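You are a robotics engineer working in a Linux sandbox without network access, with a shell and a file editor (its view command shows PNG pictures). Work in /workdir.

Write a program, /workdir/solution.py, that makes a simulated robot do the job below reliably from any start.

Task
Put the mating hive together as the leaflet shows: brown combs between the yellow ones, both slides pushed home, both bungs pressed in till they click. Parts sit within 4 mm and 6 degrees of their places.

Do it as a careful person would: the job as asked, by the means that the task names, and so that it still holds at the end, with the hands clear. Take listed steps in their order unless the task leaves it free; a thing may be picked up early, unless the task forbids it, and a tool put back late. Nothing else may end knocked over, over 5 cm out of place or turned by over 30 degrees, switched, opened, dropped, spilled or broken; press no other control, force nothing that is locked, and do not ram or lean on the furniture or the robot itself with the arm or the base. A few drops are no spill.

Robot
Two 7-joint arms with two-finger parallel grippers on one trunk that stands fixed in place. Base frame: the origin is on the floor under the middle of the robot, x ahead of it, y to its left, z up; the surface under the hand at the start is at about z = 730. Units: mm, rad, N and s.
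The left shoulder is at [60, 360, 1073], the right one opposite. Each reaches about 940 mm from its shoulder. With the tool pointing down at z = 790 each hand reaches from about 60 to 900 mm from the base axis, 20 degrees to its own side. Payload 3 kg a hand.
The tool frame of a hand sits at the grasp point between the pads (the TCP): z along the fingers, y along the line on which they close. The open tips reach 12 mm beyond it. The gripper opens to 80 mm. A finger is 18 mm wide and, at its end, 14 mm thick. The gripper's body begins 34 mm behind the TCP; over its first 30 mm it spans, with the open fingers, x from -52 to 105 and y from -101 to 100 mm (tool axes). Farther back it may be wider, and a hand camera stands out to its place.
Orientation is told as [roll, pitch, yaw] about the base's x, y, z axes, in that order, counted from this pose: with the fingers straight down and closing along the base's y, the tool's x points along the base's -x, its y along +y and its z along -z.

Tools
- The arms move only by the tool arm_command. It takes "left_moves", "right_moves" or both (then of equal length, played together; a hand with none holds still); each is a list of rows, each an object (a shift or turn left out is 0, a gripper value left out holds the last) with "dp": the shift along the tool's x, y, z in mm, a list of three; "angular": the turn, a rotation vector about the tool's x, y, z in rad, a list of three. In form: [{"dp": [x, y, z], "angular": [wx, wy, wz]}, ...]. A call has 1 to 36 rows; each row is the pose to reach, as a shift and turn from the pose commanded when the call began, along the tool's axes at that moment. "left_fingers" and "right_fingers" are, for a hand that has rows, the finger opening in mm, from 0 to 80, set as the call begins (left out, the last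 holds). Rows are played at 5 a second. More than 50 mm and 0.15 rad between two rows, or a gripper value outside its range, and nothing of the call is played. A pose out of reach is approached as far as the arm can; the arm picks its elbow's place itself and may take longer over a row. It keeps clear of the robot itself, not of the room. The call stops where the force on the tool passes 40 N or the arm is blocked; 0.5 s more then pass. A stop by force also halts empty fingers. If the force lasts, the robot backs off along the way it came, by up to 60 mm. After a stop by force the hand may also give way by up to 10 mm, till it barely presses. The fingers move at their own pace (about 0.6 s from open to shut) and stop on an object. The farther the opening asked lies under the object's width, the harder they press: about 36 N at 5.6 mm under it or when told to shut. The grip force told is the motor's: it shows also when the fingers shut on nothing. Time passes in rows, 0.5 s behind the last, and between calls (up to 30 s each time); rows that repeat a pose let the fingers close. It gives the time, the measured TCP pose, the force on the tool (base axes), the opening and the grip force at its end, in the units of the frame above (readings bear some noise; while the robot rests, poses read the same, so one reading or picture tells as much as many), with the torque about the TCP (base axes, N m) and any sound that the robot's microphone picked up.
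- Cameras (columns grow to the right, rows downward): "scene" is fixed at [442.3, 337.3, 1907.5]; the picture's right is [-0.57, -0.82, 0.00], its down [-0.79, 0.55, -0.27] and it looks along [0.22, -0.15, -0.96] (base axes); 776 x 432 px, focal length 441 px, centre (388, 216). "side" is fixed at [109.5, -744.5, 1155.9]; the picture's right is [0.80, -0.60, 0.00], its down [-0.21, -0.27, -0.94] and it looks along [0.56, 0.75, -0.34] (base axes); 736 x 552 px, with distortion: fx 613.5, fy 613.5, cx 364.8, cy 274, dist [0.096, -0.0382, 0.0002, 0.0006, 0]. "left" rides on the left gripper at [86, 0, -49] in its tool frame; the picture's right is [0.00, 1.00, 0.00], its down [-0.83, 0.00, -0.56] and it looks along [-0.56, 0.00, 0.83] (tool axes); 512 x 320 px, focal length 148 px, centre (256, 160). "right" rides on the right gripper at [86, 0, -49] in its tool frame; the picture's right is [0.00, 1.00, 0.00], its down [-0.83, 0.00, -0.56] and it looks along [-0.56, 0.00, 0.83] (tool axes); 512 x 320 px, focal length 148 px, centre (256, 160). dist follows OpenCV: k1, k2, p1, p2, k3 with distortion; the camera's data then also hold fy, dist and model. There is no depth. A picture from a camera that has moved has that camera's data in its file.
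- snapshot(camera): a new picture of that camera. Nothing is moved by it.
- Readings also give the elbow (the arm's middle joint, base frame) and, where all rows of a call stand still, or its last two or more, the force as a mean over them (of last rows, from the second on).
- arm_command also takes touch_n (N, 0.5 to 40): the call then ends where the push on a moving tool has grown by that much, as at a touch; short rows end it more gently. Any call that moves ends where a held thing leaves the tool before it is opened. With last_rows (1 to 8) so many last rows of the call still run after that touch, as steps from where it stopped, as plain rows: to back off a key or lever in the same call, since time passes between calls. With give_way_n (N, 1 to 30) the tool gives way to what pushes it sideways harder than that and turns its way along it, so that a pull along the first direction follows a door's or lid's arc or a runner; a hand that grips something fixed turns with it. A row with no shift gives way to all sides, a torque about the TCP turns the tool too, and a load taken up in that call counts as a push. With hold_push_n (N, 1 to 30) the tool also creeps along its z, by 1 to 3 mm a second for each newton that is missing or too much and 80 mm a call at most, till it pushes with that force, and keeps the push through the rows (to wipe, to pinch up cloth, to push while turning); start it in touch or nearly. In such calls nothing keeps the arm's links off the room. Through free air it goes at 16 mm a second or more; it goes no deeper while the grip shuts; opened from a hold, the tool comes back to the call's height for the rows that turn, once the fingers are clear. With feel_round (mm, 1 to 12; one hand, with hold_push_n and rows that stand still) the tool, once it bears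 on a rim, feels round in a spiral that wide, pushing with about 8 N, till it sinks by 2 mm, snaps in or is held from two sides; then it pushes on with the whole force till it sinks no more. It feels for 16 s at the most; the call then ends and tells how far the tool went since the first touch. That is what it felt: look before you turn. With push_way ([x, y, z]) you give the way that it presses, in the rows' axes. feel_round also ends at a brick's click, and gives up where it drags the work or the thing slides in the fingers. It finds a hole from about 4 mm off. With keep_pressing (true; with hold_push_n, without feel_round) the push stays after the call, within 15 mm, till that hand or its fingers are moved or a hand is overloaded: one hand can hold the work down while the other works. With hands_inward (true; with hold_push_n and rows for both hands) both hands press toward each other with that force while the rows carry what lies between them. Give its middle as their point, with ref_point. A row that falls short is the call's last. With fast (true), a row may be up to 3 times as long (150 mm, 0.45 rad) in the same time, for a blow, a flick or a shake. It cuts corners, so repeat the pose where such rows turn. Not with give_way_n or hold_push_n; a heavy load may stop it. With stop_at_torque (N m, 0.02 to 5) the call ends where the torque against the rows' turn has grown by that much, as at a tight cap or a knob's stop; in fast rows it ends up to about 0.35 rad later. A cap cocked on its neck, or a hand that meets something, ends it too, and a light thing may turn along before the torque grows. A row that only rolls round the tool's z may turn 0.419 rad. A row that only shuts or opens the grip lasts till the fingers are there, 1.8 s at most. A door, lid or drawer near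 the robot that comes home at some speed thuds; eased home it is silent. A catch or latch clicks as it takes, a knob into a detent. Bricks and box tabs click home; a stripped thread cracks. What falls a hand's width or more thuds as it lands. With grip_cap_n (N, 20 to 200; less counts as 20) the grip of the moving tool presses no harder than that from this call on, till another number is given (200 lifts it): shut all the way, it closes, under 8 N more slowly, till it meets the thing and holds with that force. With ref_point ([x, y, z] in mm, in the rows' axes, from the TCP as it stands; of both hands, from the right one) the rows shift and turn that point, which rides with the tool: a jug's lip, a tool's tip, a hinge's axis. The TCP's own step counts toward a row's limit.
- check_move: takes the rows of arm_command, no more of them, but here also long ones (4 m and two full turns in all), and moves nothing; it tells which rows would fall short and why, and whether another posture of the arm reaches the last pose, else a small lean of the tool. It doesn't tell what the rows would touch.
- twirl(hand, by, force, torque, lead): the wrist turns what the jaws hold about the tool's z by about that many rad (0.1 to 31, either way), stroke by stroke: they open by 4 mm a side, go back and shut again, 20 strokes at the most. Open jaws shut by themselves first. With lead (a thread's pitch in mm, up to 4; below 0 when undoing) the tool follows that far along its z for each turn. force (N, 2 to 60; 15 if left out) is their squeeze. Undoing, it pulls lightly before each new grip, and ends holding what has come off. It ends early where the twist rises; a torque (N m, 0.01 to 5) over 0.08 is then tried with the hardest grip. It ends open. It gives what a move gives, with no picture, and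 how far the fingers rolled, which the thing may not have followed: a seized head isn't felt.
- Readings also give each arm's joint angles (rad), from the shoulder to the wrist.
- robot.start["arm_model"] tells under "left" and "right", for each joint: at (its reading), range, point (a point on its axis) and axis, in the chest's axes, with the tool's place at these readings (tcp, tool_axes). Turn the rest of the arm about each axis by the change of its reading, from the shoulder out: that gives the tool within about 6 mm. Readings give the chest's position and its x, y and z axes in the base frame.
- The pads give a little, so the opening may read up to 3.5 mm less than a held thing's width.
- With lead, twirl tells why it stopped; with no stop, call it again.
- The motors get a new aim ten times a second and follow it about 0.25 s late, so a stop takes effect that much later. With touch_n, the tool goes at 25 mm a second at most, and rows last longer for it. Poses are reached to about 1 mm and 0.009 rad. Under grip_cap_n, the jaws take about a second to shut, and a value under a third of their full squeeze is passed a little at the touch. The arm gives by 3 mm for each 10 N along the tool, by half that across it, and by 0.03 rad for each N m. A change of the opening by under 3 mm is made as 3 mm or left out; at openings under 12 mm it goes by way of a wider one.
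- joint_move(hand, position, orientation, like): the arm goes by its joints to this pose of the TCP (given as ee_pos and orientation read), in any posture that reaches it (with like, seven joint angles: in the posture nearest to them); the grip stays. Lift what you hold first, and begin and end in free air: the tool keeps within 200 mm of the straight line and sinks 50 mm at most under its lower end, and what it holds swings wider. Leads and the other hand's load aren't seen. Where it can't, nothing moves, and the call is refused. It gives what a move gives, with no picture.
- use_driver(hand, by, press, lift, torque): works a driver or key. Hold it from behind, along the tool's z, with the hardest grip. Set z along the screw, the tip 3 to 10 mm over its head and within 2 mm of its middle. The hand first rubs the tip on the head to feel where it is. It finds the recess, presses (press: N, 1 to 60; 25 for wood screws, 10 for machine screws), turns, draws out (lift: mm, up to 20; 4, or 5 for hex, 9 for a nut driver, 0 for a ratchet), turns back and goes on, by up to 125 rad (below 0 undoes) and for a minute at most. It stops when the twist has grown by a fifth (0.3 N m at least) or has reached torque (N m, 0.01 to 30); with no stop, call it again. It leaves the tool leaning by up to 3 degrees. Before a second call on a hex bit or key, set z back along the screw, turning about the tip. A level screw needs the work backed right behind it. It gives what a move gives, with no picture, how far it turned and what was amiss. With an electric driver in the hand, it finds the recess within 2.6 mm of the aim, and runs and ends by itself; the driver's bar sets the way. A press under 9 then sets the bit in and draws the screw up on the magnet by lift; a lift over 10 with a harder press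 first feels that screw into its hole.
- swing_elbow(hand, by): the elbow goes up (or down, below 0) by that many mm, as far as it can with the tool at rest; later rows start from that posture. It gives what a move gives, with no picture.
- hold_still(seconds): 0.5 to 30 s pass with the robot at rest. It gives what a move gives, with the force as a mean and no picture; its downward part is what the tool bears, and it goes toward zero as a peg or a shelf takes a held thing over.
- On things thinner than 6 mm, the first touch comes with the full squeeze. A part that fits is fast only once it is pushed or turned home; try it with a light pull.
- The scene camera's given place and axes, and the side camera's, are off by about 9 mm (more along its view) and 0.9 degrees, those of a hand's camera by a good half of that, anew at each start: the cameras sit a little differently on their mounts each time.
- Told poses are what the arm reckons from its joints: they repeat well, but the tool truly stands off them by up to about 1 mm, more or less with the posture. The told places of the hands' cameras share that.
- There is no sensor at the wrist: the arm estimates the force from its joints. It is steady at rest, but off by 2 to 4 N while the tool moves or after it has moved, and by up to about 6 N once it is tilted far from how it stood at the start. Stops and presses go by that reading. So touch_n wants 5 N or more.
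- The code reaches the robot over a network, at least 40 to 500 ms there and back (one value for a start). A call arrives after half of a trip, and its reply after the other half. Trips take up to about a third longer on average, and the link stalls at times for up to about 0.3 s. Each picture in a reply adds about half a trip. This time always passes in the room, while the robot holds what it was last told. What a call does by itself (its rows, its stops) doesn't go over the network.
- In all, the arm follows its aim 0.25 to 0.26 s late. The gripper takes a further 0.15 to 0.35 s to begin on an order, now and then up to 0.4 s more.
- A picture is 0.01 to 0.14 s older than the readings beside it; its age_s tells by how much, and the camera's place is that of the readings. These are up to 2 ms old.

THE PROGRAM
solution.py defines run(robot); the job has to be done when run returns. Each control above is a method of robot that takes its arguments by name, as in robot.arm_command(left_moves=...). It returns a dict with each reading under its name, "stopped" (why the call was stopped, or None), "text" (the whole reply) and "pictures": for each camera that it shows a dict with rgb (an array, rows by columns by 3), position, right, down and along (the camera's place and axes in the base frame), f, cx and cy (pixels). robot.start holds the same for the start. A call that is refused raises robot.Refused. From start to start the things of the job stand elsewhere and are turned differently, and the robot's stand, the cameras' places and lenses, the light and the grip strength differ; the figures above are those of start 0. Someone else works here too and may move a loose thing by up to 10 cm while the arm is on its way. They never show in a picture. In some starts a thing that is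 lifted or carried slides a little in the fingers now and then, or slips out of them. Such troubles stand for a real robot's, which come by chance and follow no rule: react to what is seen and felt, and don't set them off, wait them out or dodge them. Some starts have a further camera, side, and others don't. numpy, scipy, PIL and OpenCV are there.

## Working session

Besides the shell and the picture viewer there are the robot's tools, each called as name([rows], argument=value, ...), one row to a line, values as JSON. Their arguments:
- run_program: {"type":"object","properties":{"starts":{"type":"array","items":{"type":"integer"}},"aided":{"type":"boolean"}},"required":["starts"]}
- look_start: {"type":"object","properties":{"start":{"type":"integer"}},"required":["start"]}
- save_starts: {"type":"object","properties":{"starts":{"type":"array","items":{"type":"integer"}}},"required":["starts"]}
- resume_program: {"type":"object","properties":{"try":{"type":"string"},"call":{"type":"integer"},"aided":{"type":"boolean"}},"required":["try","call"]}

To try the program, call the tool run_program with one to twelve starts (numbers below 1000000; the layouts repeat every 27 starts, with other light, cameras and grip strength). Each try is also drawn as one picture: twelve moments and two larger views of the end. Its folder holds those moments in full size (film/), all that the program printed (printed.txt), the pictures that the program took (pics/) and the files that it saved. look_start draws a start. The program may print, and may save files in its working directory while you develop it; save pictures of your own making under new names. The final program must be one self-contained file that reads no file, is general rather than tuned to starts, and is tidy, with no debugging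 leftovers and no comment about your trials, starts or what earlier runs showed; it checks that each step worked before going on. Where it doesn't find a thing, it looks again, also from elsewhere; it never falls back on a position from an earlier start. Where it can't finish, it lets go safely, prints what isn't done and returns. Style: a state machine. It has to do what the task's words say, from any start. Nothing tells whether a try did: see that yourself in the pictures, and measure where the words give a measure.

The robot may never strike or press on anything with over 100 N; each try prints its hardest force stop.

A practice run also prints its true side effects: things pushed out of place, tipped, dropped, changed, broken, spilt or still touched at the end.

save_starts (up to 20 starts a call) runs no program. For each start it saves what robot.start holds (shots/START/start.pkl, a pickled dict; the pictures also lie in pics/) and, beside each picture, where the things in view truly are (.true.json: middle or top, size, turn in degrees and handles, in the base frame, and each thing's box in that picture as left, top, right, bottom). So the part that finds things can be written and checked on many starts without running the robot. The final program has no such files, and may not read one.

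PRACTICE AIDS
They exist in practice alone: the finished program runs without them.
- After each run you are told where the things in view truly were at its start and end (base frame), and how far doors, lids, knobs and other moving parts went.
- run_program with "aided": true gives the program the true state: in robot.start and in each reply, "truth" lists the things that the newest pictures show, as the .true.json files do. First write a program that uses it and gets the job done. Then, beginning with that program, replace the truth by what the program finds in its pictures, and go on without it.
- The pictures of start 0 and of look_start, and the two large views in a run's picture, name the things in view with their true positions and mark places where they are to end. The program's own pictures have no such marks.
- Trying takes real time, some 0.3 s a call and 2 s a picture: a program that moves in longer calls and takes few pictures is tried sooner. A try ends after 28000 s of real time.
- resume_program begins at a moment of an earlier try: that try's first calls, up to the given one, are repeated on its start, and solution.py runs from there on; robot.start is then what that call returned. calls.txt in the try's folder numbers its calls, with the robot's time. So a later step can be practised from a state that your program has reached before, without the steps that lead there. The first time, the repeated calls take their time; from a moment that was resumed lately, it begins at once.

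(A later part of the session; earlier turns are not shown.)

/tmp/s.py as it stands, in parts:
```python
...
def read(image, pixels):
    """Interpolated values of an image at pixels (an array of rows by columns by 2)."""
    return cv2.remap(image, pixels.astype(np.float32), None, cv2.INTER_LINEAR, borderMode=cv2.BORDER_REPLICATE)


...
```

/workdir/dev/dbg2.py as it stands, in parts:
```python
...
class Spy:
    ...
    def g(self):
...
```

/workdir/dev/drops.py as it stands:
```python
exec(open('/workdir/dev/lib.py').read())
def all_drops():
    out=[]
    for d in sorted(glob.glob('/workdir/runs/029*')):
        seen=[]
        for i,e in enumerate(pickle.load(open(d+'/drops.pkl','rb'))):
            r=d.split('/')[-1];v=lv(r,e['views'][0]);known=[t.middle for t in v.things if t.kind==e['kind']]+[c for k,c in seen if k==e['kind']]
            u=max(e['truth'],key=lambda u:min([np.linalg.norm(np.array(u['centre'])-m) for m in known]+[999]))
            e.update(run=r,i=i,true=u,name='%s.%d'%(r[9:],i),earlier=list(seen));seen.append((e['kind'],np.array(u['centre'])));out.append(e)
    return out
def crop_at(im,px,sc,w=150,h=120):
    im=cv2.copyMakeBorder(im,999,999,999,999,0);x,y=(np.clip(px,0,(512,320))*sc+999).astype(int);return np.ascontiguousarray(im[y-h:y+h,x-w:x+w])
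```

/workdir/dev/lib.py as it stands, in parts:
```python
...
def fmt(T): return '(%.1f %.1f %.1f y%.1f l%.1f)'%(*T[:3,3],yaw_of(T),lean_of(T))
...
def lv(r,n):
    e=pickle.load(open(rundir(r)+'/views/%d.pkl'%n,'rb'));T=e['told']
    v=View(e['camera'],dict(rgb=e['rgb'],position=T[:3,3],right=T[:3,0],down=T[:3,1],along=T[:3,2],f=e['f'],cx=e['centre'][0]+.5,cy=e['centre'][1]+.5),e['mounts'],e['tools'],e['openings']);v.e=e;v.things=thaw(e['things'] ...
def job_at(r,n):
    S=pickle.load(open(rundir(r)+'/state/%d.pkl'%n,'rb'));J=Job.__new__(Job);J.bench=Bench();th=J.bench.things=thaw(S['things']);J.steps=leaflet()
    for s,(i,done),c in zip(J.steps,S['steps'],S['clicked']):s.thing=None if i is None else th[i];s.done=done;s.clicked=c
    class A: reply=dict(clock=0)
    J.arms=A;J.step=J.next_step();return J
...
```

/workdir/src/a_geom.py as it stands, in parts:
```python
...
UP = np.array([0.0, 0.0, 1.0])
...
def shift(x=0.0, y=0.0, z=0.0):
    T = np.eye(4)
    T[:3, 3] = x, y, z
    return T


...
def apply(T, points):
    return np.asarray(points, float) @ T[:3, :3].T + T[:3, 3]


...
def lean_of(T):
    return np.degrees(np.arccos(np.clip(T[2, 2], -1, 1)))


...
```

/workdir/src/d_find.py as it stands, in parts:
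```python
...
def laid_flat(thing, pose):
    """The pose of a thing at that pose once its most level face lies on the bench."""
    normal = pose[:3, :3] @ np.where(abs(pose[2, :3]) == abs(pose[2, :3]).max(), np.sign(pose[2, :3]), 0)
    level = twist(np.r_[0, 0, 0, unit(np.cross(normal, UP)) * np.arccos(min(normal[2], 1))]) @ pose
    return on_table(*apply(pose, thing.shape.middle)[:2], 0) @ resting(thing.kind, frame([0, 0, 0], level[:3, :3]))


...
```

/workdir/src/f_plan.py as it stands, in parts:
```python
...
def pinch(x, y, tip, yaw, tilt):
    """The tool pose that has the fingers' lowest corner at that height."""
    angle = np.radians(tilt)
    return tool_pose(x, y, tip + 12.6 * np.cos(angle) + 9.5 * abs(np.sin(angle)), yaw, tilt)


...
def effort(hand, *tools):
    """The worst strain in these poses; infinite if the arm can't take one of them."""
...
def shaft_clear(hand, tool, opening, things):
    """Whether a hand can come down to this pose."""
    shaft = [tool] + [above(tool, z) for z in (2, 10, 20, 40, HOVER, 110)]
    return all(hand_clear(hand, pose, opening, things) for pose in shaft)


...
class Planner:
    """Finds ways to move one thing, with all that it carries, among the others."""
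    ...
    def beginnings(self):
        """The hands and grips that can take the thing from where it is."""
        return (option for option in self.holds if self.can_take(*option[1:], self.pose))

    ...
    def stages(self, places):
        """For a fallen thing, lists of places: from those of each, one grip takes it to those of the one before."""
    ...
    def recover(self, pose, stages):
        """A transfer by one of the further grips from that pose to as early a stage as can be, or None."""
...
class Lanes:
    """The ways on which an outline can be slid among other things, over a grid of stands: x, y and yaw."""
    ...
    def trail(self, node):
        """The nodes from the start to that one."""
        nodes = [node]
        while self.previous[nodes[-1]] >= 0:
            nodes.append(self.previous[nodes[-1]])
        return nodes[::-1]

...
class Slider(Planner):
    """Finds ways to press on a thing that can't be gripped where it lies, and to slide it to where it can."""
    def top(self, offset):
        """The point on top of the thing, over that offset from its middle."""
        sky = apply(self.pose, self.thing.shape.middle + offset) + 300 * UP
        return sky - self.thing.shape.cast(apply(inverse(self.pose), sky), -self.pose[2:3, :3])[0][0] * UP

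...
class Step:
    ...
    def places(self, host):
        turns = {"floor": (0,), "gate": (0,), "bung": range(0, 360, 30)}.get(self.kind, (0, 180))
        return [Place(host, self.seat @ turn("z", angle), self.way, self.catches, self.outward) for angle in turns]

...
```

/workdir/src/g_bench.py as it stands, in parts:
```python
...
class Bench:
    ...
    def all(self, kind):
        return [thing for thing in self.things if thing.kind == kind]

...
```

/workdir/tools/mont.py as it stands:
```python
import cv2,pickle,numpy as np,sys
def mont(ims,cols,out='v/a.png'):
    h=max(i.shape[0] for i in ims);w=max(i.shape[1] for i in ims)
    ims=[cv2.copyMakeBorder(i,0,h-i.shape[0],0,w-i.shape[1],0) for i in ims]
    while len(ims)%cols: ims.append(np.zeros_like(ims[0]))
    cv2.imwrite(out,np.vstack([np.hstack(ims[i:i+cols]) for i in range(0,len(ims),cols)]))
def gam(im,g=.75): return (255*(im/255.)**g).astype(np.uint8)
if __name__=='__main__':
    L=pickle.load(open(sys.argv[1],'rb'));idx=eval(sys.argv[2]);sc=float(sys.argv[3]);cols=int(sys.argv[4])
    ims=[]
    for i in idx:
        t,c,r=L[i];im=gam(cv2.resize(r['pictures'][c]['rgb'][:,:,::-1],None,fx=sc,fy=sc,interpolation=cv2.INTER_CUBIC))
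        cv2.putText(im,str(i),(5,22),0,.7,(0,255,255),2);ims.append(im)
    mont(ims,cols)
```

```bash
cd /workdir && sed -n 305,380p runs/056_start310/log.txt | cut -c1-240
```

```text
   miss comb out -0.5 aside 0.5 deg 0.3 True
CHOOSE [brown comb 3] #211 425s cpu40
PLAN [yellow frame by the grid] #211 425s cpu40
   plan foundation left (646.0 429.8 748.0 y-97.9 l0.0) -> (729.2 33.3 759.0 y-89.5 l0.0) grip [ 0.  0. 98.]  tilt 0
APPROACH [yellow frame by the grid] #211 425s cpu40
     #212 430s l 15r {'left_fingers': 28.0} [645.8, 429.6, 917.1] F[0.1, -0.1, 1.7] op28.1  
   see v[213, 214] rack m0.74 w0.66 n530 g1.0 d[ 0.1  0.  -0. ] 0.0deg err[-0.4  0.3  0.3] yaw-97/-98 tilt0
   see v[213, 214] foundation m0.85 w0.55 n78 g0.9 d[ 1.3 -0.3 -0.4] 0.5deg err[ 1.4 -0.4 -0.4] yaw-97/-98 tilt0
GRIP [yellow frame by the grid] #214 430s cpu41
     #215 433s l 6r  [647.5, 429.3, 873.8] F[-0.2, 1.0, 2.4] op28.1  
   see v[216] rack m0.74 w0.64 n511 g0.7 d[ 0.1 -0.2 -0. ] 0.0deg err[-0.4  0.1  0.3] yaw-97/-98 tilt0
   see v[216] foundation m0.83 w0.55 n84 g0.7 d[ 0.6 -0.1 -0.7] 0.7deg err[ 2.  -0.7 -1.1] yaw-97/-98 tilt0
     #217 437s l 13r {'touch_n': 9} [648.8, 429.2, 845.0] F[-0.5, -0.5, 2.8] op28.1  
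     #218 439s l 4r {'left_fingers': 0.0} [648.9, 429.2, 845.1] F[-0.6, -0.4, 2.8] op15.1  
CARRY [yellow frame by the grid] #218 439s cpu41
     #219 441s l 8r  [648.5, 429.8, 867.2] F[-2.5, -1.0, 0.0] op15.1  
     #220 447s l 24r  [728.1, 32.6, 972.6] F[-1.6, -0.4, 1.4] op15.1  
INSERT [yellow frame by the grid] #220 447s cpu41
   see v[221, 222] foundation(held) m0.73 w0.62 n114 g0.6 d[1.1 0.  0. ] 1.6deg err[ 0.3 -0.5 -0.7] yaw-89/-90 tilt1
   see v[221, 222] body m0.77 w0.75 n572 g1.2 d[-0.3 -0.1 -0. ] 0.0deg err[-0.5 -0.6  0.5] yaw-89/-90 tilt0
     #223 453s l 23r {'touch_n': 9} [730.7, 32.8, 874.8] F[-0.2, -0.4, 3.0] op15.1  
     #224 454s l 2r {'touch_n': 9} [730.7, 32.8, 874.8] F[0.0, -0.4, 3.0] op15.1  
   see v[225, 226] foundation(held) m0.71 w0.54 n73 g0.5 d[-0.  0.  0.] 0.0deg err[ 0.4 -0.7 -1.4] yaw-89/-90 tilt1
   see v[225, 226] body m0.74 w0.68 n554 g0.6 d[ 0.   0.3 -0. ] 0.0deg err[-0.5 -0.3  0.5] yaw-89/-90 tilt0
     #227 458s l 10r {'touch_n': 8} [731.3, 33.1, 864.7] F[0.0, -1.1, 3.8] op15.1  
   see v[228, 229] foundation(held) m0.76 w0.50 n62 g0.5 d[ 0. -0.  0.] 0.0deg err[ 0.6 -0.7 -1.5] yaw-89/-90 tilt1
   see v[228, 229] body m0.73 w0.66 n522 g0.5 d[ 0.2 -0.2  0.1] 0.0deg err[-0.3 -0.5  0.5] yaw-89/-90 tilt0
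     #230 460s l 2r {'touch_n': 7} [731.3, 33.1, 864.8] F[-0.1, -1.1, 3.7] op15.1  
RELEASE [yellow frame by the grid] #230 460s cpu42
     #231 462s l 4r {'left_fingers': 20.0} [731.4, 33.3, 864.9] F[0.5, -0.8, 4.3] op20.0  
     #232 464s l 7r  [730.9, 33.2, 909.5] F[1.1, -2.4, 3.9] op20.0  
CHECK [yellow frame by the grid] #232 464s cpu42
   see v[233, 234] body m0.73 w0.61 n655 g0.8 d[ 0.1 -1.  -0. ] 0.0deg err[-0.2 -0.5  0.5] yaw-89/-90 tilt0
   see v[233, 234] foundation m0.74 w0.45 n105 g0.8 d[-0.   1.8  0.5] 3.6deg err[-2.7 -1.  -3.5] yaw-86/-86 tilt3
   miss foundation out 0.5 aside 1.1 deg 3.6 True
   miss foundation out 0.5 aside 1.1 deg 3.6 True
CHOOSE [yellow frame by the grid] #234 464s cpu42
PLAN [yellow frame by the entrance] #234 464s cpu42
   plan foundation left (635.1 350.5 748.0 y-98.0 l0.0) -> (728.1 172.2 759.0 y-89.5 l0.0) grip [ 0.  0. 98.]  tilt 0
APPROACH [yellow frame by the entrance] #234 464s cpu42
     #235 469s l 13r {'left_fingers': 28.0} [634.4, 350.3, 916.4] F[-0.3, -2.0, 2.3] op28.1  
   see v[236, 237] rack m0.73 w0.66 n553 g1.0 d[-0.1  0.   0. ] 0.0deg err[-0.5  0.1  0.3] yaw-97/-98 tilt0
   see v[236, 237] foundation m0.85 w0.55 n78 g0.9 d[ 1.3 -0.3 -0.5] 0.7deg err[ 1.3 -0.8 -0.5] yaw-97/-98 tilt0
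GRIP [yellow frame by the entrance] #237 469s cpu42
     #238 472s l 6r  [635.9, 349.7, 873.3] F[1.5, 1.3, 3.2] op28.1  
   see v[239] rack m0.77 w0.72 n562 g0.7 d[-0.   0.1  0. ] 0.1deg err[-0.5  0.2  0.3] yaw-97/-98 tilt0
   see v[239] foundation m0.83 w0.55 n84 g0.7 d[ 0.6 -0.1 -0.8] 0.4deg err[ 1.8 -0.8 -1.3] yaw-97/-98 tilt0
     #240 475s l 13r {'touch_n': 9} [637.5, 350.0, 844.8] F[0.3, 1.1, 3.1] op28.1  
     #241 477s l 4r {'left_fingers': 0.0} [637.5, 350.0, 845.0] F[0.3, 1.2, 3.2] op15.1  
CARRY [yellow frame by the entrance] #241 477s cpu42
     #242 480s l 8r  [637.5, 350.0, 867.0] F[-1.2, -0.4, 2.3] op15.1  
     #243 484s l 16r  [727.6, 171.9, 972.8] F[-2.9, 0.9, 2.3] op15.1  
INSERT [yellow frame by the entrance] #243 484s cpu42
   see v[244, 245] foundation(held) m0.75 w0.65 n110 g0.6 d[ 0.7 -0.2 -0.5] 1.5deg err[ 0.3 -0.4 -1. ] yaw-89/-90 tilt1
   see v[244, 245] body m0.75 w0.72 n592 g1.2 d[ 0.3 -0.4 -0. ] 0.0deg err[ 0.1 -0.9  0.5] yaw-89/-90 tilt0
     #246 490s l 23r {'touch_n': 9} [730.2, 171.3, 875.1] F[-1.8, -1.0, 2.9] op15.1  
     #247 491s l 2r {'touch_n': 9} [730.2, 171.3, 875.0] F[-1.8, -0.8, 2.9] op15.1  
   see v[248, 249] foundation(held) m0.79 w0.63 n71 g0.5 d[0. 0. 0.] 0.0deg err[ 0.4 -0.5 -0.7] yaw-89/-90 tilt1
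   see v[248, 249] body m0.75 w0.69 n417 g0.7 d[ 0.1 -0.4  0. ] 0.0deg err[ 0.2 -1.4  0.5] yaw-89/-90 tilt0
     #250 494s l 8r {'touch_n': 8} [729.9, 171.7, 868.6] F[-1.5, -1.3, 3.3] op15.1  
   see v[251, 252] foundation(held) m0.80 w0.61 n63 g0.5 d[-0.  0.  0.] 0.0deg err[ 1.  -1.1 -1.1] yaw-89/-90 tilt1
   see v[251, 252] body m0.75 w0.69 n398 g0.6 d[0.  0.3 0. ] 0.0deg err[ 0.2 -1.1  0.5] yaw-89/-90 tilt0
     #253 496s l 2r {'touch_n': 7} [730.0, 171.7, 868.6] F[-1.4, -1.4, 3.2] op15.1  
RELEASE [yellow frame by the entrance] #253 496s cpu43
     #254 498s l 4r {'left_fingers': 20.0} [730.3, 171.3, 868.1] F[-1.6, -0.9, 3.8] op20.0  
     #255 500s l 6r  [729.7, 171.3, 912.6] F[-0.2, -2.0, 2.0] op20.0  
CHECK [yellow frame by the entrance] #255 500s cpu43
   see v[256, 257] body m0.76 w0.74 n543 g0.9 d[-0.1  0.1 -0. ] 0.1deg err[ 0.1 -1.   0.5] yaw-89/-90 tilt0
   see v[256, 257] foundation m0.79 w0.57 n98 g0.8 d[ 0.4 -0.3 -0.2] 0.4deg err[-0.1 -0.6 -0.2] yaw-89/-90 tilt0
   miss foundation out -0.2 aside 0.3 deg 0.4 True
   miss foundation out -0.2 aside 0.3 deg 0.4 True
CHOOSE [yellow frame by the entrance] #257 500s cpu43
PLAN [crown board] #257 500s cpu43
   plan crown left (839.2 404.8 730.0 y-94.8 l0.0) -> (729.3 68.2 855.0 y-89.6 l0.0) grip [ 0.  0. 26.]  tilt 10
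APPROACH [crown board] #257 500s cpu43
     #258 505s l 13r {'left_fingers': 78.0} [839.1, 404.8, 825.5] F[-1.0, -0.2, 2.2] op78.6  
```

```bash
cd /workdir && grep -h "miss foundation\|miss comb" runs/0[45]*/log.txt | awk '{print $2,$4,$6,$8,$9}' | sort | uniq -c | awk '$5>1.5 || $3>1.5' | sort -k5,5n | tail -50; echo; grep -h -A1 "see v.* crown m" runs/0[45]*/log.txt | grep "miss crown" | awk '{print $4}' | sort -n | uniq -c | tail -30
```

```text
      2 comb 2.8 2.7 0.8 True
      2 foundation 0.5 1.1 3.6 True

      1 -0.5
      1 -0.3
      2 -0.2
      2 -0.1
      1 -0.0
      3 0.0
      7 0.1
     11 0.2
     11 0.3
     16 0.4
     20 0.5
     24 0.6
     19 0.7
     21 0.8
     16 0.9
     12 1.0
      9 1.1
      2 1.2
      4 1.3
      2 1.5
      2 1.6
      1 2.2
      1 2.8
      1 3.2
```

```bash
cd /workdir && grep -n "miss crown out [23]\.[0-9]" runs/0[45]*/log.txt | head; cat > /tmp/v1.py <<'E'
exec(open('/workdir/dev/lib.py').read())
J=job_at('056_start313',406)
for t in J.bench.things:
    if not t.host: print(t.kind,fmt(t.pose))
J=job_at('056_start306',190)
for t in J.bench.things:
    if not t.host: print(t.kind,fmt(t.pose))
ims=[]
for r,ns in (('056_start313',(365,369)),('056_start306',(150,154))):
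    for n in ns:
        v=lv(r,n);ims.append(gam(cv2.resize(np.clip(v.rgb,0,255).astype('u1')[:,:,::-1],None,fx=1.6,fy=1.6,interpolation=cv2.INTER_CUBIC)))
cv2.imwrite('/tmp/a.png',np.vstack([np.hstack(ims[:2]),np.hstack(ims[2:])]))
E
python /tmp/v1.py
```

```text
runs/044_start232/log.txt:419:   miss crown out 3.2 aside 2.0 deg 2.2 False
runs/056_start310/log.txt:407:   miss crown out 2.8 aside 1.1 deg 1.4 True
runs/056_start310/log.txt:408:   miss crown out 2.8 aside 1.1 deg 1.4 True
runs/056_start310/log.txt:513:   miss crown out 2.2 aside 0.7 deg 1.6 True
roof (916.0 -345.9 730.0 y-49.7 l0.0)
body (741.6 -11.1 730.0 y-94.2 l0.0)
rack (611.5 268.2 730.0 y-89.4 l0.0)
block (648.3 -204.6 730.0 y-106.6 l0.0)
leaflet (995.0 341.8 730.0 y-97.6 l0.0)
bung (782.1 -200.0 730.0 y-0.2 l0.0)
roof (905.0 -436.6 730.0 y-89.4 l0.0)
body (729.8 -70.7 730.0 y-90.0 l0.0)
crown (799.4 262.7 730.0 y-89.2 l0.0)
rack (622.9 252.4 730.0 y-79.0 l0.0)
block (639.1 -325.3 730.0 y-96.0 l0.0)
leaflet (958.8 132.7 730.0 y-78.2 l0.0)
feeder (692.9 -568.0 761.7 y-108.7 l87.0)
bung (757.9 -546.6 730.0 y-0.2 l0.0)
bung (598.2 -558.9 730.0 y0.2 l0.0)
```

View /tmp/a.png

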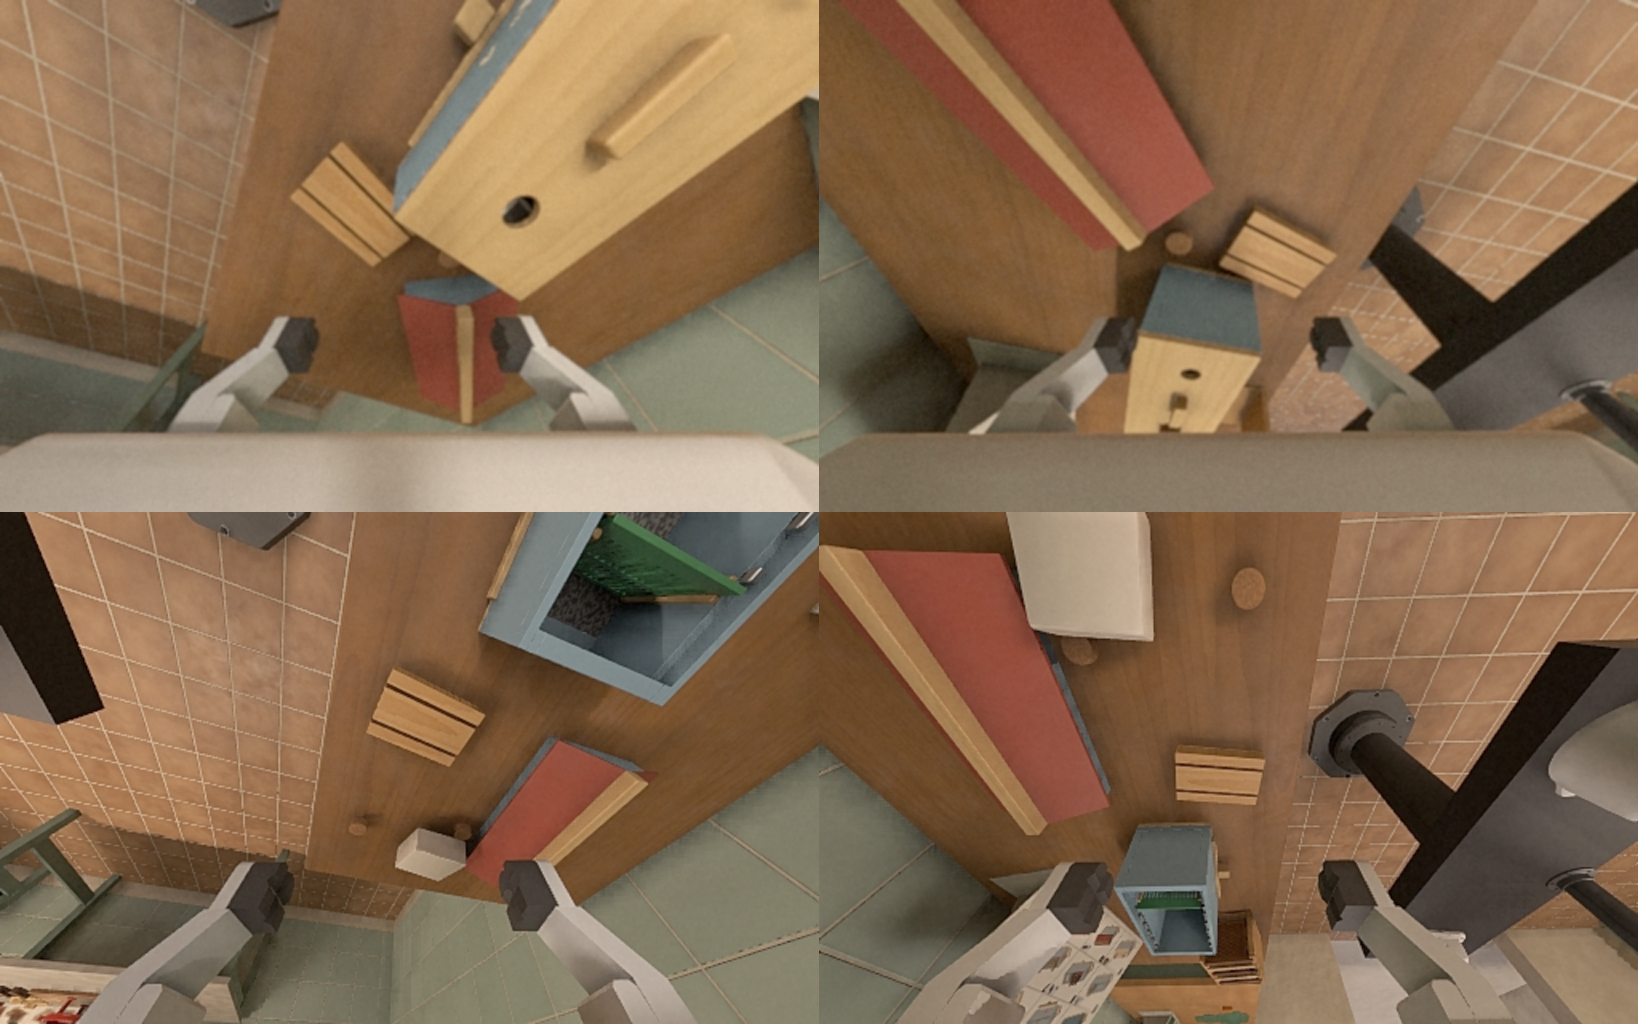

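```bash
cd /workdir && cat > /tmp/v2.py <<'E'
exec(open('/workdir/dev/lib.py').read())
import time
J=job_at('056_start306',190);th=J.bench.things
f=J.bench.all('feeder')[0];body=J.bench.all('body')[0];places=J.step.places(body)
print(np.round(f.pose,2))
def test(tag):
    P=Planner(f,th);t=time.time()
    st=P.stages(places);print(tag,[len(s) for s in st])
    print(' recover',P.recover(f.pose,st))
    S=Slider(f,th);pt=S.top([0,0,0]);print(' top',pt)
    here,flat=f.middle*[1,1,0],laid_flat(f,f.pose);print(' flat',fmt(flat))
    lanes = Lanes(here, apply(flat, f.shape.edge_points) - here, S.others,S.edge + 24 + np.arange(0, 400, 10), np.arange(-600, 601, 10), [0])
    row, column = (lanes.nodes[:, :2] - lanes.nodes[0, :2]).round().T
    spaced = (row % 30 == 0) & (column % 30 == 0) & (lanes.room > 10) & (np.linalg.norm(lanes.nodes - here, axis=1) > 15)
    goals = [node for node in np.argsort(lanes.cost) if spaced[node] and (np.minimum(np.maximum.accumulate(rooms := lanes.room[lanes.trail(node)]), 3) < rooms + 2).all()]
    print(' goals',len(goals),'start room',lanes.room[lanes.cost==0])
    inland = [node for node in goals if row[node] > 30]
    for goal in inland[:8] + [node for node in goals if row[node] == 0][:10] + inland[8:80:4]:
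        r=[bool(S.recover(shift(*lanes.nodes[goal] - here + (x, 0, 0)) @ flat, st)) for x in (0,4)]
        print('  ',lanes.nodes[goal],r)
    print(time.time()-t)
test('stale')
E
python /tmp/v2.py; grep -n "def laid_flat" -A14 src/*.py; grep -n "def resting" -A10 src/*.py
```

```text
[[-8.0000e-02 -1.0000e-01  9.9000e-01  6.9295e+02]
 [-2.3000e-01 -9.7000e-01 -1.1000e-01 -5.6798e+02]
 [ 9.7000e-01 -2.4000e-01  5.0000e-02  7.6169e+02]
 [ 0.0000e+00  0.0000e+00  0.0000e+00  1.0000e+00]]
stale [2, 26]
 recover None
 top [ 741.75153893 -573.63774708  788.11193712]
 flat (692.8 -568.3 753.1 y63.5 l90.0)
 goals 0 start room [7.19379997]
1.9895634651184082
src/d_find.py:24:def laid_flat(thing, pose):
src/d_find.py-25-    """The pose of a thing at that pose once its most level face lies on the bench."""
src/d_find.py-26-    normal = pose[:3, :3] @ np.where(abs(pose[2, :3]) == abs(pose[2, :3]).max(), np.sign(pose[2, :3]), 0)
src/d_find.py-27-    level = twist(np.r_[0, 0, 0, unit(np.cross(normal, UP)) * np.arccos(min(normal[2], 1))]) @ pose
src/d_find.py-28-    return on_table(*apply(pose, thing.shape.middle)[:2], 0) @ resting(thing.kind, frame([0, 0, 0], level[:3, :3]))
src/d_find.py-29-
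src/d_find.py-30-
src/d_find.py-31-def about(point, rotation):
src/d_find.py-32-    return shift(*point) @ rotation @ shift(*-np.asarray(point, float))
src/d_find.py-33-
src/d_find.py-34-
src/d_find.py-35-def loose(thing):
src/d_find.py-36-    """The prior for a thing that may have shifted on what it stands on."""
src/d_find.py-37-    if thing.rests:
src/d_find.py-38-        return stiffness(thing.pose, (10, 10, 0.05), (0.03, 0.03, 5))
src/d_find.py:17:def resting(kind, attitude, height=0.0):
src/d_find.py-18-    """The pose of a part in that attitude, its middle over the origin and its lowest corner at that height."""
src/d_find.py-19-    shape = SHAPES[kind]
src/d_find.py-20-    pose = attitude @ shift(*-shape.middle)
src/d_find.py-21-    return shift(z=height - apply(pose, shape.corners)[:, 2].min()) @ pose
src/d_find.py-22-
src/d_find.py-23-
src/d_find.py-24-def laid_flat(thing, pose):
src/d_find.py-25-    """The pose of a thing at that pose once its most level face lies on the bench."""
src/d_find.py-26-    normal = pose[:3, :3] @ np.where(abs(pose[2, :3]) == abs(pose[2, :3]).max(), np.sign(pose[2, :3]), 0)
src/d_find.py-27-    level = twist(np.r_[0, 0, 0, unit(np.cross(normal, UP)) * np.arccos(min(normal[2], 1))]) @ pose
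```

```bash
cd /workdir && cat dev/tj; cat dev/t_job.py 2>/dev/null | head -120; ls dev
```

```text
#!/bin/bash
cd /workdir; export OMP_NUM_THREADS=1; (timeout ${3:-560} python dev/t_job.py 0 $1 "$2" >/tmp/h0 2>&1 & timeout ${3:-560} python dev/t_job.py 1 $1 "$2" >/tmp/h1 2>&1; wait); sort -n /tmp/h0 /tmp/h1
# offline chains through Job.plan.  python dev/t_job.py PART MODE ARG
import sys;_a=sys.argv[:]
exec(open('/workdir/dev/drops.py').read())
import re
np.set_printoptions(precision=0,suppress=True,linewidth=200)
def chain(J):
    out=[];st=J.step
    for _ in range(12):
        try: state=J.plan()
        except Trouble: return out+['NONE']
        m=J.move;t=m.thing
        if isinstance(m,Pull): out.append('pull%s(%d,%d)'%(m.hand[0],*m.way[:2]));t.pose=laid_flat(t,towed(t,m.point,m.way)[-1]);t.rests=True
        elif m.track: out.append('B(%d,%d,%d)'%(*m.place.pose[:2,3],yaw_of(m.place.pose)));J.bench.relocate(t,m.place.pose)
        elif m.place.host and m.place.host.kind==st.host: return out+['DONE']
        else:
            out.append('%s%s%s l%.0f'%(t.kind[:2],m.hand[0].upper(),'c%d'%m.grip.cant if m.grip.cant else '',lean_of(m.place.at())));t.pose=m.place.at() if m.place.host else m.place.settled;t.host=m.place.host;t.rests=not t.host
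    return out+['LOOP']
NAMES={'grid':'queen grid','feeder':'feeder','comb':'brown comb 1','gate':'entrance slide','foundation':'yellow frame by the grid','bung':'bung 1'}
def before(r,kind):
    c=[int(x) for x in re.findall(r'APPROACH \[%s\] #(\d+)'%NAMES[kind],open(rundir(r)+'/log.txt').read())]
    ns=sorted(int(f.split('/')[-1][:-4]) for f in glob.glob(rundir(r)+'/state/*.pkl'));return job_at(r,max(n for n in ns if n<=c[-1]))
def flat_case(kind,n):
    runs=[d.split('/')[-1] for d in sorted(glob.glob('/workdir/runs/037*'))];rg=np.random.default_rng(n);r=runs[n%len(runs)]
    J=before(r,kind);things=J.bench.things;t=[u for u in things if u.kind==kind and not (u.host and u.host.kind=='body')][0];home=t.middle;t.host=None;t.rests=True;body=J.bench.all('body')[0]
    while True:
        p=home+(body.middle-home)*rg.uniform(0,.7)+rg.normal(size=3)*70+(25,0,0)
        t.pose=on_table(p[0],p[1],rg.uniform(0,360))@resting(kind,turn('y',rg.choice([90,-90])))
        if p[0]>550 and shape_clear(t.shape,t.pose,without(things,t),1) and (abs(apply(inverse(body.pose),t.middle)[:2])>(136,69)).any():break
    for u in J.bench.all(kind):
        if u is not t and u.host and u.host.kind=='rack': J.bench.things.remove(u)
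    return J,t,r
if __name__=='__main__':
    part=int(_a[1])
    if _a[2]=='states':
        for r,n in eval(_a[3])[part::2]:
            t0=time.time();c=chain(job_at(r,n));print(r,n,'%.0fs'%(time.time()-t0),' | '.join(c),flush=True)
    else:
        for n in eval(_a[3])[part::2]:
            J,t,r=flat_case(_a[2],n);m=t.middle;t0=time.time();c=chain(J);print(n,r[9:],t.kind,m[:2],'%.0fs'%(time.time()-t0),' | '.join(c),flush=True)
base0.py
cal.py
cal2.py
calruns.pkl
cases.py
cases2.py
col.py
col2.py
dbg.py
dbg2.py
dims.py
drops.py
e1.py
e2.py
e3.py
e4.py
ed.py
env.py
episodes.pkl
episodes.py
fitdims.py
good.pkl
hist.py
leaf.pkl
leaf.py
lg
lib.py
m1.py
notes
p1.py
p2.py
p3.py
p4.py
p5.py
par
refine.py
rel.py
sd
show.py
slips.py
sm
sv.py
t_all.py
t_body.py
t_bung.py
t_bw.py
t_crown.py
t_e.py
t_find.py
t_flat.py
t_fr.py
t_held.py
t_held2.py
t_held3.py
t_hunt.py
t_job.py
t_kind.py
t_mv.py
t_none.py
t_open.py
t_pl.py
t_plan.py
t_pres.py
t_resc.py
t_st.py
t_sv.py
t_tries.py
t_watch.py
t_watch2.py
t_why.py
tf
th
tj
tk
tm
top.py
tp
tr
x1.py
x2.py
x3.py
x4.py
x5.py
x6.py
x7.py
x8.py
x9.py
xb.py
```

```bash
cd /workdir && cat dev/drops.py | head -60; cat > /tmp/v3.py <<'E'
exec(open('/workdir/dev/lib.py').read())
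import time
J=job_at('056_start313',406);th=J.bench.things
b=[t for t in J.bench.all('bung') if not t.host][0];crown=J.bench.all('crown')[0];places=J.step.places(crown)
S=Slider(b,th);pt=S.top([0,0,0]);print(pt)
ok=[(yaw,tilt,h) for yaw in range(0,360,15) for tilt in (0,12,-12,24,-24,36,-36,45,-45) for h in ['right'] if effort(h,pinch(*pt+10*UP,yaw,tilt))<2 and shaft_clear(h,pinch(*pt,yaw,tilt)@shift(z=-1),0,S.others)]
print(ok)
ok=[(yaw,tilt,h) for yaw in range(0,360,5) for tilt in range(-50,51,5) for h in ['right'] if effort(h,pinch(*pt-9*UP,yaw,tilt))<3 and shaft_clear(h,pinch(*pt-9*UP,yaw,tilt),44,S.others)]
print(ok)
r=J.bench.all('roof')[0];P=Planner(r,th);print([(round(c,2),h,round(lean_of(g.pose),0)) for c,h,g in P.beginnings()])
E
python /tmp/v3.py; sed -n 1,120p src/d_hunt.py
```

```text
exec(open('/workdir/dev/lib.py').read())
def all_drops():
    out=[]
    for d in sorted(glob.glob('/workdir/runs/029*')):
        seen=[]
        for i,e in enumerate(pickle.load(open(d+'/drops.pkl','rb'))):
            r=d.split('/')[-1];v=lv(r,e['views'][0]);known=[t.middle for t in v.things if t.kind==e['kind']]+[c for k,c in seen if k==e['kind']]
            u=max(e['truth'],key=lambda u:min([np.linalg.norm(np.array(u['centre'])-m) for m in known]+[999]))
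            e.update(run=r,i=i,true=u,name='%s.%d'%(r[9:],i),earlier=list(seen));seen.append((e['kind'],np.array(u['centre'])));out.append(e)
    return out
def crop_at(im,px,sc,w=150,h=120):
    im=cv2.copyMakeBorder(im,999,999,999,999,0);x,y=(np.clip(px,0,(512,320))*sc+999).astype(int);return np.ascontiguousarray(im[y-h:y+h,x-w:x+w])
[ 782.10811224 -199.99974221  752.40074653]
[]
[]
[]


class Hunt:
    """Searches for a fallen thing, however it lies, by the colours and edges that the known things don't explain."""

    def __init__(self, kind, views, known):
        self.kind, self.shape, self.views, self.known = kind, SHAPES[kind], views, known
        self.random = np.random.default_rng(0)
        self.skin = self.random.permutation(len(self.shape.skin))[:70]
        self.rims = self.random.permutation(np.flatnonzero(np.prod(self.shape.edge_sides, 1).sum(1) < 0.85))[:70]
        grids = [np.stack(np.meshgrid(*(np.arange(0, n, 2.0) for n in view.size)), -1) for view in views]
        casts = [[layer.reshape(grid.shape[:2]) for layer in view.cast(known, grid.reshape(-1, 2))[:2]]
                 for view, grid in zip(views, grids)]
        self.reaches, colours = zip(*casts)
        self.stains = self._stains(colours)
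        self.lines = [self._lines(view, *cast) for view, cast in zip(views, casts)]

    def _stains(self, colours):
        """How much likelier each pixel's colour is on the fallen thing than on what should be there."""
        pitch = np.array([0.1, 0.025, 0.05]) * (2 if self.kind in ("gate", "grid", "roof") else 1)
        cells = [(colour, *np.clip(cv2.blur(view.logs, (3, 3))[::2, ::2] / pitch + 16.5, 0, 31).astype(int).transpose(2, 0, 1))
                 for view, colour in zip(self.views, colours)]
        tally = np.zeros((len(COLOURS), 32, 32, 32))
        for cell in cells:
            np.add.at(tally, cell, 1)
        usual = gaussian_filter(tally, (0, 1, 1, 1)) / (tally.sum((1, 2, 3), keepdims=True) + 1)
        grid, own = (np.moveaxis(np.indices((32, 32, 32)), 0, -1) - 16) * pitch, 0
        for k, (name, (mean, spread)) in enumerate(PAINTS.items()):
            misses = ((grid - mean) / spread) ** 2
            usual[k] *= np.exp(-misses[..., 1:].sum(-1) / 4)
            own = own + (name in LOOKS[self.kind]) * np.exp(-misses.sum(-1) / 2) * (pitch / spread).prod() / 16
        evidence = (own - usual - 1e-6) / (own + usual + 1e-5)
        evidence[ROBOT] = 0
        return [evidence[cell] for cell in cells]

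    def _lines(self, view, reach, colour):
        """The edges that aren't those of known things: complex numbers whose angle is twice the edge's."""
        slopes = [cv2.Sobel(view.logs * np.float32([1, 2.5, 1.5]), -1, dx, 1 - dx) / 8 for dx in (1, 0)]
        lines = -((slopes[0] + 1j * slopes[1]) ** 2).sum(2)
        lines /= abs(lines) + 0.03 ** 2
        lines = gaussian_filter(lines, 1.3)[::2, ::2]
        known = sum(cv2.morphologyEx(np.float32(layer), cv2.MORPH_GRADIENT, np.ones((3, 3)))
                    for layer in (colour, np.log(reach) * 8))
        if self.kind == "bung":  # It has no long straight edges.
            lines *= 1.5 * np.clip(1.05 - abs(gaussian_filter(lines, 4)) / (gaussian_filter(abs(lines), 4) + 1e-3), 0, 0.67)
        return lines * np.where(known > 0.9, 0.2, 1) * (colour != ROBOT)

    def _shown(self, points):
        """For each view: the points' pixels, their cells in its maps, the ways to it, and how much each counts."""
        for view, reach in zip(self.views, self.reaches):
            pixels, inside = view.project(points)
            cells = tuple(np.moveaxis((pixels[..., ::-1] * inside[..., None] / 2 + 0.5).astype(int), -1, 0))
            way = view.pose[:3, 3] - points
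            distance = np.sqrt(np.einsum("...i,...i", way, way))
            visible = inside & (distance < reach[cells] + 3)
            yield pixels, cells, way / distance[..., None], visible * 250 / np.maximum(distance, 250)

    def _score(self, middles, turns, edges=1.0):
        shape, axes = self.shape, turns.as_matrix().transpose(0, 2, 1)
        skin, normals = (shape.skin[self.skin] - shape.middle) @ axes + middles[:, None], shape.skin_normals[self.skin] @ axes
        score = -np.maximum(TABLE - skin[..., 2].min(1), 0) / 40
        for stains, (_, cells, ways, weight) in zip(self.stains, self._shown(skin)):
            facing = np.maximum(np.einsum("...i,...i", ways, normals), 0)
            score += (stains[cells] * weight * facing).mean(1) * (0.3 if self.kind == "bung" else 1)
        if edges:
            rims = (shape.edge_points[self.rims] - shape.middle) @ axes + middles[:, None]
            ahead = rims + shape.edge_ways[self.rims] @ axes
            sides = [shape.edge_sides[self.rims, k] @ axes for k in (0, 1)]
            for view, lines, (pixels, cells, ways, weight) in zip(self.views, self.lines, self._shown(rims)):
                along = (view.project(ahead)[0] - pixels) @ [1, -1j]
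                facing = np.maximum(*(np.einsum("...i,...i", ways, side) for side in sides)) > 0
                score += edges * (((lines[cells] * along ** 2).real / (abs(along) ** 2 + 0.01) - 0.08) * weight * facing).mean(1)
        return score

    def poses(self, last, radius, likely, count=1600):
        """The poses round the last known one that explain the most, by a random search that narrows down."""
        shape, random = self.shape, self.random
        points = np.r_[last[:2, 3], TABLE + 80] + random.uniform(-1, 1, (200000, 3)) * (radius, radius, 80)
        points = points[points[:, 0] > MAP_X[0] + 30]
        maps = [gaussian_filter(abs(lines), 2) * 3 + stains * 0.3 if self.kind == "bung" else stains
                for lines, stains in zip(self.lines, self.stains)]
        promise = sum(layer[cells] * weight for layer, (_, cells, _, weight) in zip(maps, self._shown(points)))
        middles = random.permutation(points[np.argsort(-promise)[:int(count * shape.radius / 10)]])[:count]
        scatter = np.geomspace(0.1, 10, count)[:, None]
        quats = Rotation.from_matrix(last[:3, :3]).as_quat() + random.normal(size=(count, 4)) * scatter
        for k, pose in enumerate(likely):
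            middles[k::12] = apply(pose, shape.middle) + random.normal(size=middles[k::12].shape) * 12
            quats[k::12] = Rotation.from_matrix(pose[:3, :3]).as_quat() + random.normal(size=quats[k::12].shape) * 0.08
        turns = Rotation.from_quat(quats)
        for stage, spread in enumerate((1.0, 0.6, 0.35, 0.2, 0.1)):
            edges = stage / 2 + (self.kind == "bung")
            scores = self._score(middles, turns, edges)
            for _ in range(12 + 14 * stage):
                steps = random.normal(size=(len(scores), 6)) * spread * random.random((len(scores), 1))
                trial = middles + steps[:, :3] * shape.radius / 3, Rotation.from_rotvec(steps[:, 3:] / 2) * turns
                tried = self._score(*trial, edges)
                better = (tried > scores)[:, None]
                middles, scores = np.where(better, trial[0], middles), np.maximum(scores, tried)
                turns = Rotation.from_quat(np.where(better, trial[1].as_quat(), turns.as_quat()))
            keep, quats = [], turns.as_quat()
            for k in np.argsort(-scores):  # The best ones go on, but only a few at each spot and none twice.
                near = np.linalg.norm(middles[keep] - middles[k], axis=1) < shape.radius / 2
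                if near.sum() < len(scores) / 8 and not (near & (abs(quats[keep] @ quats[k]) > 0.99)).any():
                    keep.append(k)
            keep = keep[:len(scores) // 2]
            middles, turns = middles[keep], turns[keep]
        return [frame(middle, axes) @ shift(*-shape.middle) for middle, axes in zip(middles, turns.as_matrix())]

    def _merit(self, pose):
        return self._score(apply(pose, [self.shape.middle]), Rotation.from_matrix(pose[None, :3, :3]))[0]

    def rated(self, pose):
        """A candidate that is fitted from that pose, after how well its edges and paints hold, less what it overlaps."""
        thing = Thing(self.kind, pose)
        fit({thing: stiffness(pose, 8, 10)}, nearest_views(self.views, thing, 5), self.known + [thing], (7, 4, 2))
        thing.paint = self._merit(thing.pose)
        x, _, z = apply(thing.pose, self.shape.corners).T
        sunk = TABLE - z[x > Planner.edge].min(initial=TABLE)
        overlap = max(sunk, -min(gap(self.shape, thing.pose, other.shape, other.pose, 0) for other in self.known))
        newness = max(thing.paint + 0.2, 0.01) ** (1.0 if self.kind == "bung" else 0.3)
```

```bash
cd /workdir && grep -h -A3 "CARRY.*\[bung" runs/0[345]*/log.txt >/dev/null; for r in 029 033 034 035 036 037 038 039 04 05; do for d in runs/$r*; do [ -f $d/log.txt ] && grep -H "found bung" $d/log.txt | cut -c1-150; done; done 2>/dev/null | head -40; ls runs | cut -c1-3 | uniq -c | tr '\n' ' '
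```

```text
runs/033_start109/log.txt:   found bung (703.2 -209.9 730.0 y-0.2 l0.0) m0.70 w0.63 err[-0.8  1.1  0.2] yaw0/-46 tilt0
runs/037_start127/log.txt:   found bung (627.9 -382.5 730.0 y0.0 l0.0) m0.65 w0.59 err[-0.1  0.5  0.2] yaw0/-4 tilt0
runs/043_start212/log.txt:   found bung (734.5 -264.8 728.6 y162.4 l1.0) m0.71 w0.65 err[ 0.3 -0.7 -1.2] yaw162/12 tilt0
runs/044_start217/log.txt:   found bung (735.3 58.5 861.8 y140.5 l2.4) m0.64 w0.59 err[-0.  -0.1 -1. ] yaw140/-72 tilt0
runs/048_start274/log.txt:   found bung (682.5 -321.1 746.6 y-99.3 l92.9) m0.63 w0.56 err[ 0.6  0.1 -1. ] yaw-99/-6 tilt93
runs/048_start274/log.txt:   found bung (569.6 14.8 729.4 y-179.4 l1.6) m0.69 w0.61 err[ 0.2 -0.2 -0.4] yaw-179/-72 tilt0
runs/048_start281/log.txt:   found bung (712.5 -368.8 730.0 y0.4 l0.0) m0.65 w0.57 err[-0.5  0.2  0.2] yaw0/-21 tilt0
runs/048_start281/log.txt:   found bung (611.0 -403.0 730.0 y-0.1 l0.0) m0.65 w0.59 err[-1.   0.   0.2] yaw0/35 tilt0
runs/051_start303/log.txt:   found bung (674.7 -387.9 730.0 y-0.7 l0.0) m0.63 w0.61 err[-0.3  0.1  0.2] yaw0/-31 tilt0
runs/056_start312/log.txt:   found bung (605.9 -538.4 730.0 y-0.0 l0.0) m0.72 w0.51 err[-0.1  0.6  0.2] yaw0/34 tilt0
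runs/056_start313/log.txt:   found bung (782.1 -200.2 730.0 y-0.2 l0.0) m0.65 w0.53 err[ 0.1 -1.2  0.2] yaw0/-117 tilt0
      1 003       1 004       1 005       3 006       1 007       1 008       1 009       1 010       1 011       1 012       1 013      10 014       1 015       1 016       1 017       1 018       8 019       1 020       1 021       1 022       1 023       4 024       1 025       6 026       4 027      10 028       6 029       4 030       3 031      12 032      12 033       1 034       1 035       1 036      12 037      12 038       4 039       6 040       3 041       3 042      12 043      12 044      12 045       8 046       1 047      12 048      12 049       1 050      12 051       1 052       1 053       1 054       1 055      12 056 
```

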